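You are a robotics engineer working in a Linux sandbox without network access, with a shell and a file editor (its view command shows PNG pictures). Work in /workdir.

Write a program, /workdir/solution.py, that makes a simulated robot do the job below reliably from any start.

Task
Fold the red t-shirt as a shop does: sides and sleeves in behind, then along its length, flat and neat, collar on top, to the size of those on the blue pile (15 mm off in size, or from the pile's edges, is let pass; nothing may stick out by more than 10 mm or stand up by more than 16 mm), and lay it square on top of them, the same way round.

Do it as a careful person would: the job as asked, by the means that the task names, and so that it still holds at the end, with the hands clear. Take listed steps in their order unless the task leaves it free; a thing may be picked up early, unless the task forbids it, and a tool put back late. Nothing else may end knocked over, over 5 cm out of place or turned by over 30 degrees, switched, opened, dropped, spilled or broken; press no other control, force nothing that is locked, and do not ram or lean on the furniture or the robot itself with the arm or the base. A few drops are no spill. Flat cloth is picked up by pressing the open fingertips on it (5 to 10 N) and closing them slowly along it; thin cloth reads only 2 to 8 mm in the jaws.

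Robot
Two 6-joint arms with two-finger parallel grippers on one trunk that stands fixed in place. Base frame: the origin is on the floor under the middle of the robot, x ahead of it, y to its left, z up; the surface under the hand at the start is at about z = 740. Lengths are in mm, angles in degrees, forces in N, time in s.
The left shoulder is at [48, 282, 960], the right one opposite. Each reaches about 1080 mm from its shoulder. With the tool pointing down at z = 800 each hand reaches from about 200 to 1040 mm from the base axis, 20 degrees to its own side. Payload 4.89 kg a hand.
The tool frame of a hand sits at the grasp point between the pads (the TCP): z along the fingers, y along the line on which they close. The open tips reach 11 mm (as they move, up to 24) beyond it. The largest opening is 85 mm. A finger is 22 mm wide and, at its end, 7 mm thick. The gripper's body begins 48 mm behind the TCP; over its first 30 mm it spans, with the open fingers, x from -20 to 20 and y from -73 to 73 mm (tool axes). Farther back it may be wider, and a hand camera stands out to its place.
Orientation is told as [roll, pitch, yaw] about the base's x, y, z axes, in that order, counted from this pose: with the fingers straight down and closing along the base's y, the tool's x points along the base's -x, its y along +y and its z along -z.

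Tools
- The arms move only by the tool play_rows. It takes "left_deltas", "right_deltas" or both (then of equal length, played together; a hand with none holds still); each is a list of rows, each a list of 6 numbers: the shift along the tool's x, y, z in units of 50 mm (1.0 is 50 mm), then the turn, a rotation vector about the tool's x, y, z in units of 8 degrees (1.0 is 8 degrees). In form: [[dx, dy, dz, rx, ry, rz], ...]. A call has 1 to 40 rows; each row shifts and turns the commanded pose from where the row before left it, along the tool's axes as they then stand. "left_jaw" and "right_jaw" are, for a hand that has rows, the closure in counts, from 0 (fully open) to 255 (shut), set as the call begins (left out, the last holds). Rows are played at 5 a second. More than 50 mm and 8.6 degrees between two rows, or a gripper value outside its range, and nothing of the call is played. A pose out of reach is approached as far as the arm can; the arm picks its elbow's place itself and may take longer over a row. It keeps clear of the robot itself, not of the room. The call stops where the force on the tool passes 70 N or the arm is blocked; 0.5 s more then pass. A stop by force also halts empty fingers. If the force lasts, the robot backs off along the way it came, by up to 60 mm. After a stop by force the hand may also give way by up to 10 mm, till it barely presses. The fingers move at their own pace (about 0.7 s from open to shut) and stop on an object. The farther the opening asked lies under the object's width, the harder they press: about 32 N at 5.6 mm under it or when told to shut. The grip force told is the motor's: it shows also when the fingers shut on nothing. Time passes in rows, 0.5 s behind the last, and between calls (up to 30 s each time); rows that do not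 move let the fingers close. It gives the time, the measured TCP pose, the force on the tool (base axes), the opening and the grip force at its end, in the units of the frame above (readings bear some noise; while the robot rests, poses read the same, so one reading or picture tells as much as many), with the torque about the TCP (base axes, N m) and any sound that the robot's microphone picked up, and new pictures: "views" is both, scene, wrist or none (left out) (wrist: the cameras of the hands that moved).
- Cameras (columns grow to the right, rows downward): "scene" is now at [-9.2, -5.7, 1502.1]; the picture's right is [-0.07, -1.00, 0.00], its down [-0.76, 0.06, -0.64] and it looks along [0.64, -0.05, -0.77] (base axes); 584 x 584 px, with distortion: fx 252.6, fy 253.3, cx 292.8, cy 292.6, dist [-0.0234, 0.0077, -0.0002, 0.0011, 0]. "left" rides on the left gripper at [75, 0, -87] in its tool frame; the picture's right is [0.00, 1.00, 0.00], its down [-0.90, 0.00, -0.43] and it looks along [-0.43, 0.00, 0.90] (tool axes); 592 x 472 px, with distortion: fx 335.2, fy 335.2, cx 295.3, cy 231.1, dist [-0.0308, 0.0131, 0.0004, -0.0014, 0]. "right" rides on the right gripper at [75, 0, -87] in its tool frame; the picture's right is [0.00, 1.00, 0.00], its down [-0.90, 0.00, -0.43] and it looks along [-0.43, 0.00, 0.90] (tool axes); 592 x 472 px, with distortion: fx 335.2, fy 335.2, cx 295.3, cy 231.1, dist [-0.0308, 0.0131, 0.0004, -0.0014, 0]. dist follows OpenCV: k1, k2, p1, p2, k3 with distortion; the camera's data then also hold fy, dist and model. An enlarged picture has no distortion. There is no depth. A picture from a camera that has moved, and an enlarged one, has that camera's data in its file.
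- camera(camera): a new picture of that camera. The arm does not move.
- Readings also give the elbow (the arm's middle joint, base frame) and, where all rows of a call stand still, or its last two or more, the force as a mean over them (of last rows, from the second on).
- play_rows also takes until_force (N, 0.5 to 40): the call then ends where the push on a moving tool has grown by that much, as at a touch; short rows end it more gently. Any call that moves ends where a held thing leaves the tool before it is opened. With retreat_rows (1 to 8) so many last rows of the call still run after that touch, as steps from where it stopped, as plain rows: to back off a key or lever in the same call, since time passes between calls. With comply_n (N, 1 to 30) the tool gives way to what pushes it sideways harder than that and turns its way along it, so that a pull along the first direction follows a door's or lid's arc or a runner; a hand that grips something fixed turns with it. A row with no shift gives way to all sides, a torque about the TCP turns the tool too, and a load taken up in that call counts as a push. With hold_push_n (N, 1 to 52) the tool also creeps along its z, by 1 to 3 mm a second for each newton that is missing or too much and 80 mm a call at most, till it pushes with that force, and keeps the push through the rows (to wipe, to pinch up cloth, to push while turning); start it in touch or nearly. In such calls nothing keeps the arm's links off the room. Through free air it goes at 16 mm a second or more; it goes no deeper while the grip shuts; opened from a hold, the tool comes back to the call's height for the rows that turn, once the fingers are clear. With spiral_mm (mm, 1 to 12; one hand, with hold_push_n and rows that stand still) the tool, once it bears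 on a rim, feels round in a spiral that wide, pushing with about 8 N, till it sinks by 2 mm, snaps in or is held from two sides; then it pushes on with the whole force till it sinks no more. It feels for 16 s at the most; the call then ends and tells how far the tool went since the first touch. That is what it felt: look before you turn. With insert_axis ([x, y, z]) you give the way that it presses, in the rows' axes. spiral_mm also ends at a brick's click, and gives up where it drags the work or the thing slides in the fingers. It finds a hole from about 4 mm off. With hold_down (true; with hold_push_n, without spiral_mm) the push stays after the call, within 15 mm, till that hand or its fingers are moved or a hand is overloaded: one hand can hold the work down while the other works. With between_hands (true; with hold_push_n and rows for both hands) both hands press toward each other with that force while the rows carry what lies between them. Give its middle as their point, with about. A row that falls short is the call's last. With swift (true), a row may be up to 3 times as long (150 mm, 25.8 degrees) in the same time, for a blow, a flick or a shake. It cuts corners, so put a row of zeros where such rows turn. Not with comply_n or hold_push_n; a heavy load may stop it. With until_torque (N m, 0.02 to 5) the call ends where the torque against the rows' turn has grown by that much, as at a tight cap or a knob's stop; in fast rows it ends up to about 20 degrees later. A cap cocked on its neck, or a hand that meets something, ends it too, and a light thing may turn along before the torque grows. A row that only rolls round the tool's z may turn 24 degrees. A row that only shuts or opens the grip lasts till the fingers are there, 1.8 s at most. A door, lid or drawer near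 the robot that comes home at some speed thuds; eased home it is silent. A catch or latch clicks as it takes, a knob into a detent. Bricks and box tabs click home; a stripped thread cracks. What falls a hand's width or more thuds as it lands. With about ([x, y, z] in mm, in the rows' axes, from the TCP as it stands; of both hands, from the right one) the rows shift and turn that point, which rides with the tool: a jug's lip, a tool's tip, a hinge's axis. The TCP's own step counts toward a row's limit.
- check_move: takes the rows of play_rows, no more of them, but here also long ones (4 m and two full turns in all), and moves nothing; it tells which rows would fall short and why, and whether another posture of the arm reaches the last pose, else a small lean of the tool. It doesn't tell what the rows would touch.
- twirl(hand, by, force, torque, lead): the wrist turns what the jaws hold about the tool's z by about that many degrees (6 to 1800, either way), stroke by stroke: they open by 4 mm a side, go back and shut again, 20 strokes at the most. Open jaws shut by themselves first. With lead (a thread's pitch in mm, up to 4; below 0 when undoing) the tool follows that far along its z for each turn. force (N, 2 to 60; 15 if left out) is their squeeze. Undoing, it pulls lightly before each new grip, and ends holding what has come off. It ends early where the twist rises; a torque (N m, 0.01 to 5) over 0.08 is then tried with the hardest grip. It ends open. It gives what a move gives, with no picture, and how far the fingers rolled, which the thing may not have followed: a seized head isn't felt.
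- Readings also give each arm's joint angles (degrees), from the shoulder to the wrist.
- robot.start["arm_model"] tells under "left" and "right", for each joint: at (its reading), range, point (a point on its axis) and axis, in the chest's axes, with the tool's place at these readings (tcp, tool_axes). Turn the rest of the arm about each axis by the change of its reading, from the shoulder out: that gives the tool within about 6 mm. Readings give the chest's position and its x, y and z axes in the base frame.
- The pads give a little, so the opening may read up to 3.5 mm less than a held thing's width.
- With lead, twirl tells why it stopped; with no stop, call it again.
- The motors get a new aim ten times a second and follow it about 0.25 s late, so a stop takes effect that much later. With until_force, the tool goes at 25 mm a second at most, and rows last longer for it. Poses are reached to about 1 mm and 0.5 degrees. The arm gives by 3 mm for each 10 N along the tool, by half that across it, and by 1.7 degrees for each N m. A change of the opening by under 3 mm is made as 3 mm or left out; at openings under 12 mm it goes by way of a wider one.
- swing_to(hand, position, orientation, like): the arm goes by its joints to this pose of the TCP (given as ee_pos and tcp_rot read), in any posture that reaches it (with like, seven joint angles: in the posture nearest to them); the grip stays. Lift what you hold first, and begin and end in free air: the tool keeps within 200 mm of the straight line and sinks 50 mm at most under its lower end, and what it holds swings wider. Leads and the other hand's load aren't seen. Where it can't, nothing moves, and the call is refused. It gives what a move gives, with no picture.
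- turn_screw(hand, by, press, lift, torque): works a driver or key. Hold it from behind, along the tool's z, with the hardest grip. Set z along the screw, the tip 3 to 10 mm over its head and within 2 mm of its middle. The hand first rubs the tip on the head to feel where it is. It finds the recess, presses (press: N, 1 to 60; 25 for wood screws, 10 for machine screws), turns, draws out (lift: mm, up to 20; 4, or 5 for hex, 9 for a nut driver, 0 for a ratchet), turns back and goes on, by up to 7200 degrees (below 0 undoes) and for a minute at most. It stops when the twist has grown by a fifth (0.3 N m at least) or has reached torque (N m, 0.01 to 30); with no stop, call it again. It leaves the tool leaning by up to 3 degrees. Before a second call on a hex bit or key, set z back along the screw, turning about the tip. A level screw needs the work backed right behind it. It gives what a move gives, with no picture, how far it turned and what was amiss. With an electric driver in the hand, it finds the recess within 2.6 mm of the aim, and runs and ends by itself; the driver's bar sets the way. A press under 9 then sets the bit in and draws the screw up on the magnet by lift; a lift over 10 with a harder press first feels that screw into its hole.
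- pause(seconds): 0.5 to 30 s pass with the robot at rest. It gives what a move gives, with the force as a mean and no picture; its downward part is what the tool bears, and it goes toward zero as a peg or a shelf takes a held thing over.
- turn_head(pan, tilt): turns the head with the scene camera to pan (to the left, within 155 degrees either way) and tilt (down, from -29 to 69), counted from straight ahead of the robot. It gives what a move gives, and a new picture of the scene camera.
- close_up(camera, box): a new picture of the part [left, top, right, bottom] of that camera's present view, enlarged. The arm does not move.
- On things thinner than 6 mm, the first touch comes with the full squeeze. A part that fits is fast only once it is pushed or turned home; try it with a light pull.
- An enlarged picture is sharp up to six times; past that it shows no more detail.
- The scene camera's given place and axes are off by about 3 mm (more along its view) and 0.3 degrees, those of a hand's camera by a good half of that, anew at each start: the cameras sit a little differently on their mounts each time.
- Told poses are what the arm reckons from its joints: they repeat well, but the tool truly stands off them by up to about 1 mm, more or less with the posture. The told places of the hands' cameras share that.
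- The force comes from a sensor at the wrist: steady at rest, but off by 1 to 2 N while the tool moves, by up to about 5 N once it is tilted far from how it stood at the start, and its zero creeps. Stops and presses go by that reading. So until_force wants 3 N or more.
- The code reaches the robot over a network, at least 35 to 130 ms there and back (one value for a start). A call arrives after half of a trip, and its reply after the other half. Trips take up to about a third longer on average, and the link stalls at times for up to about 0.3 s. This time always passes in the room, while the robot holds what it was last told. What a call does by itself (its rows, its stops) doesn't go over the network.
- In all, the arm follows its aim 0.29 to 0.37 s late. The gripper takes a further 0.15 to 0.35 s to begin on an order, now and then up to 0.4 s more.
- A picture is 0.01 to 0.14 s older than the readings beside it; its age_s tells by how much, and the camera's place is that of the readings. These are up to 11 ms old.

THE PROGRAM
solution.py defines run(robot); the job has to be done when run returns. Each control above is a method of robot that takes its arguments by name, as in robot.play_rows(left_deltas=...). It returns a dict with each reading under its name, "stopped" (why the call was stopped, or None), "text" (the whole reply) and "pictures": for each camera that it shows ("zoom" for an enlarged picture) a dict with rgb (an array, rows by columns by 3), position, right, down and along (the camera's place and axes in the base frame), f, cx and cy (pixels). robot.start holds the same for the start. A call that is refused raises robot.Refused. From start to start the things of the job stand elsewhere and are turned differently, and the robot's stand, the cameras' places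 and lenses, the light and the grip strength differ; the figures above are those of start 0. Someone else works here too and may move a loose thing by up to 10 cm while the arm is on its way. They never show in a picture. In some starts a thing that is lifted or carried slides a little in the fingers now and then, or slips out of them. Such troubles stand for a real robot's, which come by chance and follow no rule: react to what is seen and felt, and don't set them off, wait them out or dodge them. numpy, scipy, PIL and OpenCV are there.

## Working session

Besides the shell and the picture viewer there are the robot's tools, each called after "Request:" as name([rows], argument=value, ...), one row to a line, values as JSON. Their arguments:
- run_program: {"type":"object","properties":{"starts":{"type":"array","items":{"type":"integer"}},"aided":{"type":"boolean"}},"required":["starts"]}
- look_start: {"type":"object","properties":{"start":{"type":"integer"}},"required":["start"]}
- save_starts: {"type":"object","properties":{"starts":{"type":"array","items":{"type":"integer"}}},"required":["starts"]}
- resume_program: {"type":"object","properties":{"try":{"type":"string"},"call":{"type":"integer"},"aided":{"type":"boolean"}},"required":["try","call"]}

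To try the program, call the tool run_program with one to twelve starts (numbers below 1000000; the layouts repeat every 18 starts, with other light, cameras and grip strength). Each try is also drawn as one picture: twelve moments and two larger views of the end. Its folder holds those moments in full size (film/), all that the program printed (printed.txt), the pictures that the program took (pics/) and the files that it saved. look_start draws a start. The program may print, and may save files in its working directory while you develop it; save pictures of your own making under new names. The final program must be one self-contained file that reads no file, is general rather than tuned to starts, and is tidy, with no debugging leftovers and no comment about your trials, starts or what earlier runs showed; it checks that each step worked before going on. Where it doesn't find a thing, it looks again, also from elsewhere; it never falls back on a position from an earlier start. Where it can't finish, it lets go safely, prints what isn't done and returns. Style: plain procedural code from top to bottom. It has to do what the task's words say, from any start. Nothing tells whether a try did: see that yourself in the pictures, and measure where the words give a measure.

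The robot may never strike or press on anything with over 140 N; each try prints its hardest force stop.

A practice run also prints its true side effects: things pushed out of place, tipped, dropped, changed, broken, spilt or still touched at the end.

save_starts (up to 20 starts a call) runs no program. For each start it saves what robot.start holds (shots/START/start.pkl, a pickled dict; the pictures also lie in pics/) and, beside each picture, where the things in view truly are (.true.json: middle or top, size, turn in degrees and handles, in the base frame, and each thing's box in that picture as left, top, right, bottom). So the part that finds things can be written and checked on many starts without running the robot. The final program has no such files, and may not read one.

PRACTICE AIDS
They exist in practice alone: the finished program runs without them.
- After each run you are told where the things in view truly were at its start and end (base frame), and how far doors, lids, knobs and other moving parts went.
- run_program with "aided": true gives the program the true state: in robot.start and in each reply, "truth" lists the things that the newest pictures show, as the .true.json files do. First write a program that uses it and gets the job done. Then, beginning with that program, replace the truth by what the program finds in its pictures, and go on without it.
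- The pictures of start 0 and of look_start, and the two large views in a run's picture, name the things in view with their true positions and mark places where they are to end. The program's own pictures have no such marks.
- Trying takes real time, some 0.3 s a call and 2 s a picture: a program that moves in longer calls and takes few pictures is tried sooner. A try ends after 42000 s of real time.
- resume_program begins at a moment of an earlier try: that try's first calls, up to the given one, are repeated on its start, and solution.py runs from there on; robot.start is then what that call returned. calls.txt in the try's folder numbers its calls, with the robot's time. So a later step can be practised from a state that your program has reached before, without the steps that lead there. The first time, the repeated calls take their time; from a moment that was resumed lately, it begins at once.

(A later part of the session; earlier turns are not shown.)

View /workdir/dev/t.png

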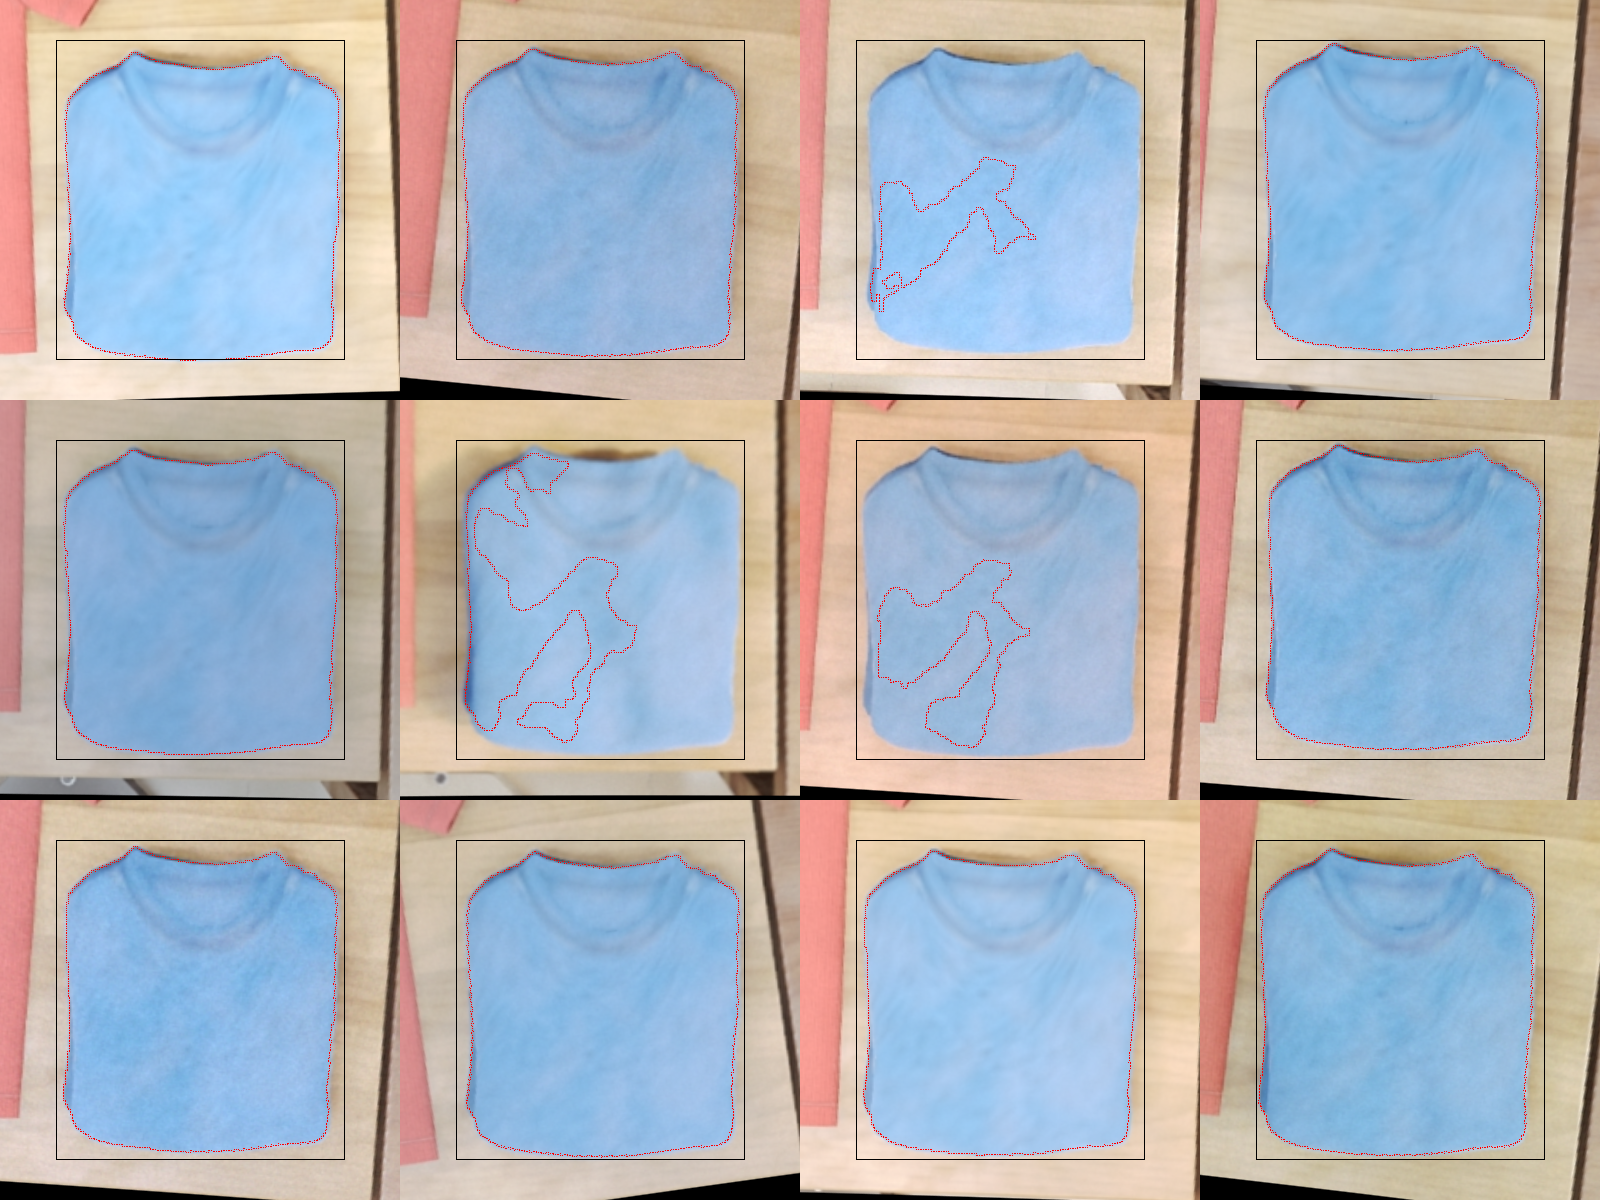

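```bash
cd /workdir; ls; ls dev; cat dev/main.py
```

```text
__pycache__
dev
pics
runs
shots
solution.py
start0
col.py
crop.py
e1.py
e2.py
e3.py
e4.py
ev.py
fake.py
final_top.py
h0.png
h3.png
h9.png
k1.py
k2.py
k3.py
kin.py
lib.py
m0.png
m1.png
main.py
mk.py
mont.py
see.py
strip_top.py
t.png
t1.py
t2.png
t2.py
t3.py
t4.py
tab4.py
util.py
zs.py
"""Fold the red t-shirt as a shop does and lay it square on the blue pile.

Both hands pinch the shirt on its left fold line and lift it, so that the left side falls in
behind. They trail the right side onto the table and lay the body over it, which leaves a strip,
face up, with both sides behind. They pinch the strip across its middle and lift it, so that the
halves hang back to back, and trail it onto the pile with the collar half on top.

Lengths are in mm and angles in degrees. A heading points from a shirt's hem to its collar.
"""
from collections import namedtuple

import cv2
import numpy as np
from scipy.spatial import cKDTree
from scipy.spatial.transform import Rotation
from scipy.stats import theilslopes

HANDS = ('left', 'right')
UP = np.array([0.0, 0.0, 1.0])
TABLE = 740.0
FINGER_TIP = 24.0                       # the shut tips lie this far beyond the TCP
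HAND_CAMERA = np.array([75.0, 0.0, -87.0])
CLEAR_ROWS = 250                        # rows of a hand's picture that its fingers leave free
EMPTY_JAWS = 1.5                        # a smaller opening holds no cloth
ALL_LAYERS = 5.3                        # a smaller opening has missed the side under the strip
WORK_HEADING = 65.0                     # the strip lies across the robot, in reach of both hands
TOLERANCE = 15.0
ATTEMPTS = 3

EXTRA_DRAG = 40
ARC = ((0, 166), (35, 150), (105, 90), (155, 30), (176, 11))
INSET = 25
TOE_IN = 15
SPAN = 62
WIPE = False

Box = namedtuple('Box', 'centre heading length width points')
reading = {}                            # the robot's latest reply


class Trouble(Exception):
    """A step did not work."""


# ---------------------------------------------------------------- geometry

def frame(heading):
    """The level unit vectors along a heading and to the left of it."""
    c, s = np.cos(np.radians(heading)), np.sin(np.radians(heading))
    return np.array([c, s, 0.0]), np.array([-s, c, 0.0])


def in_frame(points, origin, heading):
    """How far points lie along a heading and to the left of it, counted from origin."""
    along, left = frame(heading)
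    return (points - origin) @ along, (points - origin) @ left


def tool_axes(roll, pitch, yaw):
    return Rotation.from_euler('xyz', [roll, pitch, yaw], degrees=True).as_matrix() @ np.diag([-1, 1, -1])


def tip_pose(tip, yaw, *leans):
    """The pose that has the finger tips at tip. Each lean is (toward where, by what angle)."""
    axes = tool_axes(0, 0, yaw)
    for toward, angle in leans:
        axes = Rotation.from_rotvec(np.cross(UP, toward) * np.radians(angle)).as_matrix() @ axes
    return tip - FINGER_TIP * axes[:, 2], axes


def view_pose(spot, height):
    """The pose in which the free part of a hand's picture looks straight down on spot."""
    axes = tip_pose(spot, 0, (frame(0)[0], 8))[1]
    return spot + UP * height - axes @ HAND_CAMERA, axes


def in_line(middle, heading, gap, lean=0):
    """Poses of both hands on a lengthwise line, closing across it; the left is at the collar."""
    along, left = frame(heading)
    return [tip_pose(middle + side * along * gap / 2, heading, (left, lean)) for side in (1, -1)]


def abreast(middle, heading, gap, lean=0, toe_in=0):
    """Poses of both hands on a crosswise line, closing across it, with their cameras outward."""
    along, left = frame(heading)
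    return [tip_pose(middle + side * left * gap / 2, heading - 90 * side, (side * left, toe_in), (-along, lean))
            for side in (1, -1)]


# ---------------------------------------------------------------- seeing

def ground(picture, pixels, z):
    """The points at height z that these pixels show."""
    lens = np.array([[picture['f'], 0, picture['cx']], [0, picture.get('fy', picture['f']), picture['cy']], [0, 0, 1]])
    bend = np.asarray(picture.get('dist', np.zeros(5)), float)
    flat = cv2.undistortPoints(np.asarray(pixels, float).reshape(-1, 1, 2), lens, bend)[:, 0]
    rays = picture['along'] + np.outer(flat[:, 0], picture['right']) + np.outer(flat[:, 1], picture['down'])
    return picture['position'] + rays * (z - picture['position'][2]) / np.minimum(rays[:, 2:], -1e-3)


def tint(rgb, colour):
    """How red or blue each pixel is, whatever its brightness."""
    red, green, blue = np.log(cv2.GaussianBlur(rgb.astype(np.float32), (0, 0), 1) + 8).transpose(2, 0, 1)
    if colour == 'red':
        return red + blue - 2 * green - 2 * np.maximum(blue - red - 0.2, 0)
    return (blue - red) * 0.6


def largest_patch(mask):
    """The largest connected part of a mask, with its holes filled."""
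    mask = cv2.morphologyEx(mask.astype(np.uint8), cv2.MORPH_OPEN, np.ones((3, 3), np.uint8))
    contours = cv2.findContours(mask, cv2.RETR_EXTERNAL, cv2.CHAIN_APPROX_NONE)[0]
    patch = np.zeros_like(mask)
    if contours:
        cv2.drawContours(patch, [max(contours, key=cv2.contourArea)], 0, 1, cv2.FILLED)
    return patch


def grown(mask, pixels):
    return cv2.dilate(mask.astype(np.uint8), np.ones((2 * pixels + 1,) * 2, np.uint8)) > 0


def outline(picture, colour, z, clear):
    """Points at height z on the edge of the largest red or blue patch in a picture's clear part."""
    index = tint(picture['rgb'], colour)
    if clear.sum() < 100:
        return np.zeros((0, 3))
    patch = largest_patch(clear & (index > min(0.17, np.percentile(index[clear], 15) + 0.35) + 0.1 * (colour == 'blue')))
    around = clear & grown(patch, 12) & ~grown(patch, 4)
    if not around.any():
        return np.zeros((0, 3))
    level = (np.median(index[patch > 0]) + np.median(index[around])) / 2
    patch = largest_patch(clear & (index > level))
    rim = (patch > 0) & grown(patch == 0, 1) & ~grown(~clear, 3)
    if not rim.any():
        return np.zeros((0, 3))
    return ground(picture, np.argwhere(rim)[:, ::-1], z)


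def hand_outline(hand, colour, z):
    """The outline in a hand's latest picture, short of its fingers and of red cloth before blue."""
    picture = reading['pictures'][hand]
    clear = np.zeros(picture['rgb'].shape[:2], bool)
    clear[1:CLEAR_ROWS, 1:-1] = True
    if colour == 'blue':
        clear &= ~grown(largest_patch(tint(picture['rgb'], 'red') > 0.17), 2)
    return outline(picture, colour, z, clear)


def shirt_outline(z):
    return np.vstack([hand_outline(hand, 'red', z) for hand in HANDS])


def scene_outline(colour, z):
    """The outline in the latest scene picture, on the part of the table that the hands reach."""
    picture = reading['pictures']['scene']
    size = picture['rgb'].shape[:2]
    x, y, _ = ground(picture, np.argwhere(np.ones(size))[:, ::-1], z).T
    return outline(picture, colour, z, ((x > 290) & (x < 1050) & (y > -600) & (y < 520)).reshape(size))


def mirror_heading(points):
    """The heading, within a quarter turn of straight ahead, about which an outline is symmetric."""
    tree, errors = cKDTree(points), {}
    for heading in range(-60, 61, 2):
        left = frame(heading)[1]
        across = points @ left
        across -= (across.min() + across.max()) / 2
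        errors[heading] = tree.query(points - 2 * np.outer(across, left))[0].mean()
    return min(errors, key=errors.get)


def fit_box(points, heading, straight):
    """Measure an outline whose sides run straight between these two fractions of its length."""
    if len(points) < 50:
        return None
    for _ in range(3):
        along, left = frame(heading)
        u, v = points @ along, points @ left
        near, far = np.percentile(u, 1), u.max()
        part = (u - near) / (far - near)
        band = (part > straight[0]) & (part < straight[1])
        if band.sum() < 20:
            return None
        low, high = np.percentile(v[band], [2, 98])
        sides = [band & (v > high - (high - low) / 5), band & (v < low + (high - low) / 5)]
        if min(np.ptp(u[side]) for side in sides) < 30:
            return None
        slopes = [theilslopes(v[side][::2], u[side][::2])[0] for side in sides]
        edges = [np.median(v[side] - np.mean(slopes) * (u[side] - (near + far) / 2)) for side in sides]
        centre = along * (near + far) / 2 + left * np.mean(edges) + UP * TABLE
        heading += np.degrees(np.arctan(np.mean(slopes)))
    return Box(centre, heading, far - near, edges[0] - edges[1], points)
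```

```bash
cd /workdir; cat dev/lib.py; cat dev/e4.py
```

```text
import time
import numpy as np, cv2
from scipy.spatial.transform import Rotation as Rot

DOWN = np.diag([-1., 1., -1.])
S = {}
HANDS = ('left', 'right')

def axes(roll=0, pitch=0, yaw=0):
    return Rot.from_euler('xyz', [roll, pitch, yaw], degrees=True).as_matrix() @ DOWN

def log(*a):
    with open('log.txt', 'a') as f: print(*a, file=f)

def keep(r, tag):
    import json
    for k, p in r.get('pictures', {}).items():
        if r is S.get('fake'): continue
        cv2.imwrite('my_%s_%s.png' % (tag, k), p['rgb'][..., ::-1])
        json.dump({a: (b.tolist() if hasattr(b, 'tolist') else b) for a, b in p.items() if a != 'rgb'}, open('my_%s_%s.json' % (tag, k), 'w'))
    if r.get('pictures') and r is not S.get('fake'):
        for t in r.get('truth', []) or []:
            if 'shirt' in t['name']: log('TRUTH', tag, json.dumps({k: v for k, v in t.items() if k not in ('box',)}))

def note(r, tag=''):
    S['r'] = r
    keep(r, tag)
    log('%-10s t=%.1f real=%.0f stop=%s' % (tag, r['time'], time.time() - S['t0'], r['stopped']), ' | '.join(
        '%s %s %s F%s o%.1f' % (h[0], r[h + '_ee_pos'], r[h + '_tcp_rot'], r[h + '_force'], r[h + '_opening']) for h in HANDS))
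    return r

def pose(h):
    return np.array(S['r'][h + '_ee_pos'], float), axes(*S['r'][h + '_tcp_rot'])

def init(robot):
    S['robot'] = robot; S['r'] = robot.start; S['t0'] = time.time()

def rows_for(paths, step, turn=8.0):
    cur = {h: pose(h) for h in paths}
    rows = {h: [] for h in paths}
    for k in range(len(next(iter(paths.values())))):
        leg = {}
        n = 1
        for h in paths:
            p, R = paths[h][k]
            p = np.asarray(p, float)
            R = cur[h][1] if R is None else R
            rv = Rot.from_matrix(cur[h][1].T @ R).as_rotvec()
            leg[h] = (p, R, rv)
            n = max(n, int(np.ceil(np.linalg.norm(p - cur[h][0]) / step - 1e-6)), int(np.ceil(np.degrees(np.linalg.norm(rv)) / turn)))
        for h in paths:
            p, R, rv = leg[h]
            p0, R0 = cur[h]
            for i in range(n):
                Ri = R0 @ Rot.from_rotvec(rv * i / n).as_matrix()
                rows[h].append([*(Ri.T @ (p - p0) / n / 50), *(np.degrees(rv) / n / 8)])
            cur[h] = (p, R)
    return {h: [[float(v) for v in r] for r in rows[h]] for h in rows}

def go(paths, step=45, jaw=None, tag='go', rest=0, **kw):
    rows = rows_for(paths, step)
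    for h in rows: rows[h] += [[0.] * 6] * rest
    n = len(next(iter(rows.values())))
    for i in range(0, n, 40):
        a = {h + '_deltas': rows[h][i:i + 40] for h in rows}
        if jaw is not None:
            a.update({h + '_jaw': int(jaw) for h in rows})
        k = dict(kw)
        if i + 40 < n: k.pop('views', None)
        r = note(S['robot'].play_rows(**a, **k), tag)
        if r['stopped']: break
    return r

def still(hands, n, jaw=None, tag='still', **kw):
    a = {h + '_deltas': [[0.] * 6] * n for h in hands}
    if jaw is not None:
        a.update({h + '_jaw': int(jaw) for h in hands})
    return note(S['robot'].play_rows(**a, **kw), tag)

def check(paths):
    rows = rows_for(paths, 45)
    r = S['robot'].check_move(**{h + '_deltas': rows[h][:40] for h in rows})
    return r

def jaw_for(mm):
    return int(round(255 * (1 - mm / 85.0)))

def zoom(box=None):
    p = S['robot'].start['pictures']['scene']
    return S['robot'].close_up(camera='scene', box=box or [205, 215, 415, 385])

def zoom_at(x0, x1, y0, y1, z=745, tag='zoom'):
    p = S['scene']
    P = np.array([[x, y, z] for x in (x0, x1) for y in (y0, y1)], float) - p['position']
    u = p['cx'] + p['f'] * (P @ p['right']) / (P @ p['along']); v = p['cy'] + p['f'] * (P @ p['down']) / (P @ p['along'])
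    r = S['robot'].close_up(camera='scene', box=[int(u.min()), int(v.min()), int(u.max()), int(v.max())])
    keep(r, tag)
    return r

UP = np.array([0, 0, 1.])
def frame(th):
    d = np.array([np.cos(np.radians(th)), np.sin(np.radians(th)), 0])
    return d, np.array([-d[1], d[0], 0])

def tip_pose(tip, yaw, lean_to=None, lean=0):
    R = axes(0, 0, yaw)
    if lean:
        R = Rot.from_rotvec(np.cross(UP, lean_to) * np.radians(lean)).as_matrix() @ R
    return np.asarray(tip, float) - 24 * R[:, 2], R

def two(ps):
    return {'left': [p[0] for p in ps], 'right': [p[1] for p in ps]}

def things(r):
    tr = r['truth']
    return tr['things'] if isinstance(tr, dict) else tr

def red(r):
    return [t for t in things(r) if t['name'].startswith('red t')][0]
VAR = {  # g, open2, toe, dab, stretch, release
 0: (34, 55, 0, 1, 0, 'up'), 1: (34, 55, 0, 0, 0, 'wipe'), 2: (43, 55, 0, 0, 0, 'up'),
 3: (25, 70, 0, 1, 0, 'wipe'), 4: (34, 70, 0, 0, 0, 'up'), 5: (43, 70, 0, 0, 0, 'wipe'),
 6: (34, 55, 10, 0, 0, 'up'), 7: (34, 62, 0, 0, 0, 'wipe'), 8: (43, 62, 0, 0, 0, 'up'),
 9: (25, 62, 15, 0, 0, 'wipe'), 10: (43, 62, 8, 0, 0, 'up'), 11: (34, 62, 0, 0, 5, 'wipe')}

def over(p, th, height):
    d, n = frame(th)
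    R = tip_pose(p, th, d, 8)[1]
    return np.asarray(p) + UP * height - R @ [75, 0, -87], R

def run(robot):
    init(robot); S['scene'] = robot.start['pictures']['scene']
    sid = IDS[tuple(robot.start['left_ee_pos'])]
    g, open2, toe, dab, stretch, release = VAR[sid]
    log('variant', sid, VAR[sid])
    t = red(robot.start)
    x0, c = t['own_corners'][0][0], t['neck'][1]
    pile = max((t for t in things(robot.start) if t['name'].startswith('folded blue')), key=lambda t: t['centre'][2])
    psi = pile['yaw'] + 90
    A, B = frame(psi)
    P = np.array([*pile['centre'][:2], 781.])
    view = lambda tag: zoom_at(x0 - 60, x0 + 440, c - 380, c + 300, tag=tag)
    T = 740.; us, uh, V = 355, 16, 91
    view('start')
    go({'left': [tip_pose([x0 + 250, c + 130, T + 230], 0, [-1, 0, 0], 5)], 'right': [over(P, 0, 380)]}, step=49, jaw=jaw_for(34), views='wrist', tag='survey')
    go(two([(tip_pose([x0 + us - 15, c + 70, T + 160], 0, [-1, 0, 0], 10), tip_pose([x0 + uh + 20, c + 20, T + 170], 0))]), step=49, views='wrist', tag='hover1')
    go(two([(tip_pose([x0 + us, c + V, z], 0), tip_pose([x0 + uh, c + V, z], 0)) for z in (790, 747)]), step=49)
    still(HANDS, 4, hold_push_n=7)
    still(HANDS, 2, jaw=255, hold_push_n=7, tag='pinch1')
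    TH = 65
    D, N = frame(TH)
    C = np.array([x0 + 150, c + 72, T])
    def bar(mid, th, lean=0, offs=(0, 0)):
        d, n = frame(th)
        half = (us - uh + 3) / 2
        return tip_pose(mid + d * half + n * offs[0], th, n, lean), tip_pose(mid - d * half + n * offs[1], th, n, lean)
    def at(d, h, lean=0, offs=(0, 0)):
        return bar(C + D * ((us + uh) / 2 - 197) + N * (d - 90) + UP * h, TH, lean, offs)
    m0 = np.array([x0 + (us + uh) / 2, c + V, T])
    go(two([bar(m0 + UP * 50, 0)]), step=30, jaw=255, views='wrist', tag='lift1')
    hang = C + D * ((us + uh) / 2 - 197) + N * 80 + UP * 325
    go(two([bar((m0 + (hang - m0) * f) * [1, 1, 0] + UP * (T + h), TH * f) for f, h in ((.1, 120), (.25, 185), (.45, 245), (.7, 295), (1, 325))]), step=45, tag='hang1')
    go(two([at(100, 295), at(-110, 95)]), step=30, views='wrist', tag='flap')
    t = red(view('flap'))
    oc = np.array(t['own_corners'])
    oh, os_ = (oc[1] - C) @ N + 90 - 60, (oc[2] - C) @ N + 90 - 141
    log('offsets hem, sleeve', oh, os_, 'along', (oc[1] - C) @ D, (oc[2] - C) @ D)
    o = ((oh + os_) / 2,) * 2
    go(two([at(-50, 140, 0, o), at(0, 158, 0, o)]), step=30, views='wrist', tag='upright')
    end = 172
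    go(two([at(30, 135, 0, o), at(100, 75, 17, o), at(150, 25, 35, o), at(end, 11, 35, o)]), step=25, views='wrist', tag='laid1')
    still(HANDS, 1, jaw=jaw_for(20))
    C = C + N * (o[0] + 7)
    go(two([at(end + 35, 60, 35, o), (tip_pose(C + D * 138 + UP * 170, TH), tip_pose(C - D * 102 + UP * 170, TH))]), step=49)
    r = still(HANDS, 1, jaw=jaw_for(85 if dab else open2), views='wrist', tag='strip')
    view('strip')
    try:
        pts = np.vstack([outline(r['pictures'][h], 'red', 746) for h in HANDS])
        C2, TH2, W, L, taper = fit_strip(pts, C, TH)
        log('strip', (C2 - C) @ D, (C2 - C) @ N, TH2, W, L, taper)
        assert np.linalg.norm(C2 - C) < 20 and 160 < W < 190
        C, TH = C2, TH2
    except Exception as e:
        log('strip failed', repr(e)); W = 173
    D, N = frame(TH)
    um = 190
    v = W / 2 - g
    out0 = max(0, np.degrees(np.arcsin((120 - 2 * v) / 248)))
    def mid(p, th, lean=0, out=out0, v=v):
        d, n = frame(th)
        ps = []
        for s in (1, -1):
            R = Rot.from_rotvec(np.cross(UP, -d) * np.radians(lean)).as_matrix() @ tip_pose(p, th - 90 * s, s * n, out)[1]
            ps.append((p + s * n * v - 24 * R[:, 2], R))
        return ps
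    M = C + D * (um - 195)
    go(two([(tip_pose(C + D * 100 + N * 90 + UP * 150, TH - 90), tip_pose(C - D * 80 - N * 90 + UP * 150, TH + 90))]), step=49)
    if dab:
        for u in (318, 55):
            Q = C + D * (u - 195)
            go(two([mid(Q + UP * 45, TH, 0, 0, W / 2 - 7), mid(Q + UP * 2, TH, 0, 0, W / 2 - 7)]), step=49)
            still(HANDS, 5, hold_push_n=22, views='wrist', tag='dab')
            go(two([mid(Q + UP * 45, TH, 0, 0, W / 2 - 7)]), step=49)
    go(two([mid(M + UP * 100, TH)]), step=49, jaw=jaw_for(open2), views='wrist', tag='hover2')
    go(two([mid(M + UP * 9, TH)]), step=49)
    still(HANDS, 4, hold_push_n=7, tag='press2')
    still(HANDS, 2, jaw=255, hold_push_n=7, views='wrist', tag='pinch2')
    v2 = v + stretch / 2
    go(two([mid(M + UP * 60, TH, 0, out0, v2)]), step=30, jaw=255, tag='lift2')
    out = out0 + toe
    go(two([mid(M + UP * 210, TH, 0, out, v2)]), step=35, views='wrist', tag='hang2')
    top = M + UP * 210
    view('hang2')
    pv = lambda tag: zoom_at(P[0] - 140, P[0] + 160, P[1] - 150, P[1] + 150, 790, tag=tag)
    far = P + A * 122 + UP * (205 - open2 / 2)
    via = far + B * 190
    go(two([mid(top + (via - top) * f, TH + (psi - TH) * f, 25 * f, out, v2) for f in np.linspace(0, 1, 10)[1:]] + [mid(far + B * 100, psi, 25, out, v2)]), step=35, views='wrist', tag='via')
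    go(two([mid(far, psi, 25, out, v2)]), step=35, views='both', tag='far')
    ae = -99 + open2 / 2
    hd = (50 - open2) / 2
    he = 18 if release == 'up' else 15
    go(two([mid(P + A * a + UP * h, psi, l, out0 + toe * k, v2) for a, h, l, k in ((110, 160 + hd, 25, 1), (60, 135 + hd, 25, 1), (-15, 80, 22, .7), (ae + 12, 32, 20, .2), (ae, he, 20, 0))]), step=25, views='wrist', tag='laid2')
    still(HANDS, 1, jaw=jaw_for(26), views='wrist', tag='opened')
    if release == 'wipe':
        go(two([mid(P + A * a + UP * h, psi, l) for a, h, l in ((ae - 3, 25, 20), (-115, 25, 8))]), step=15)
    a = -115 if release == 'wipe' else ae - 15
    go(two([mid(P + A * a + UP * 65, psi, 8 if release == 'wipe' else 18), mid(P + A * -40 + UP * 150, psi, 0)]), step=45, views='wrist', tag='off')
    a, b = mid(P + A * -40 + UP * 150, psi, 0)
    go(two([((a[0] + [0, 130, 30], None), (b[0] + [0, 0, 60], None)), ((a[0] + [0, 330, 50], None), over(P, 0, 380))]), step=49, views='wrist', tag='top')
    R = tip_pose(P, psi - 90, B, 45)[1]
    go({'left': [(P + B * 330 + UP * 150 - R @ [75, 0, -87], R)], 'right': [(pose('right')[0] + [150, -200, 0], None)]}, step=49, views='wrist', tag='side')
    pv('final')
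```

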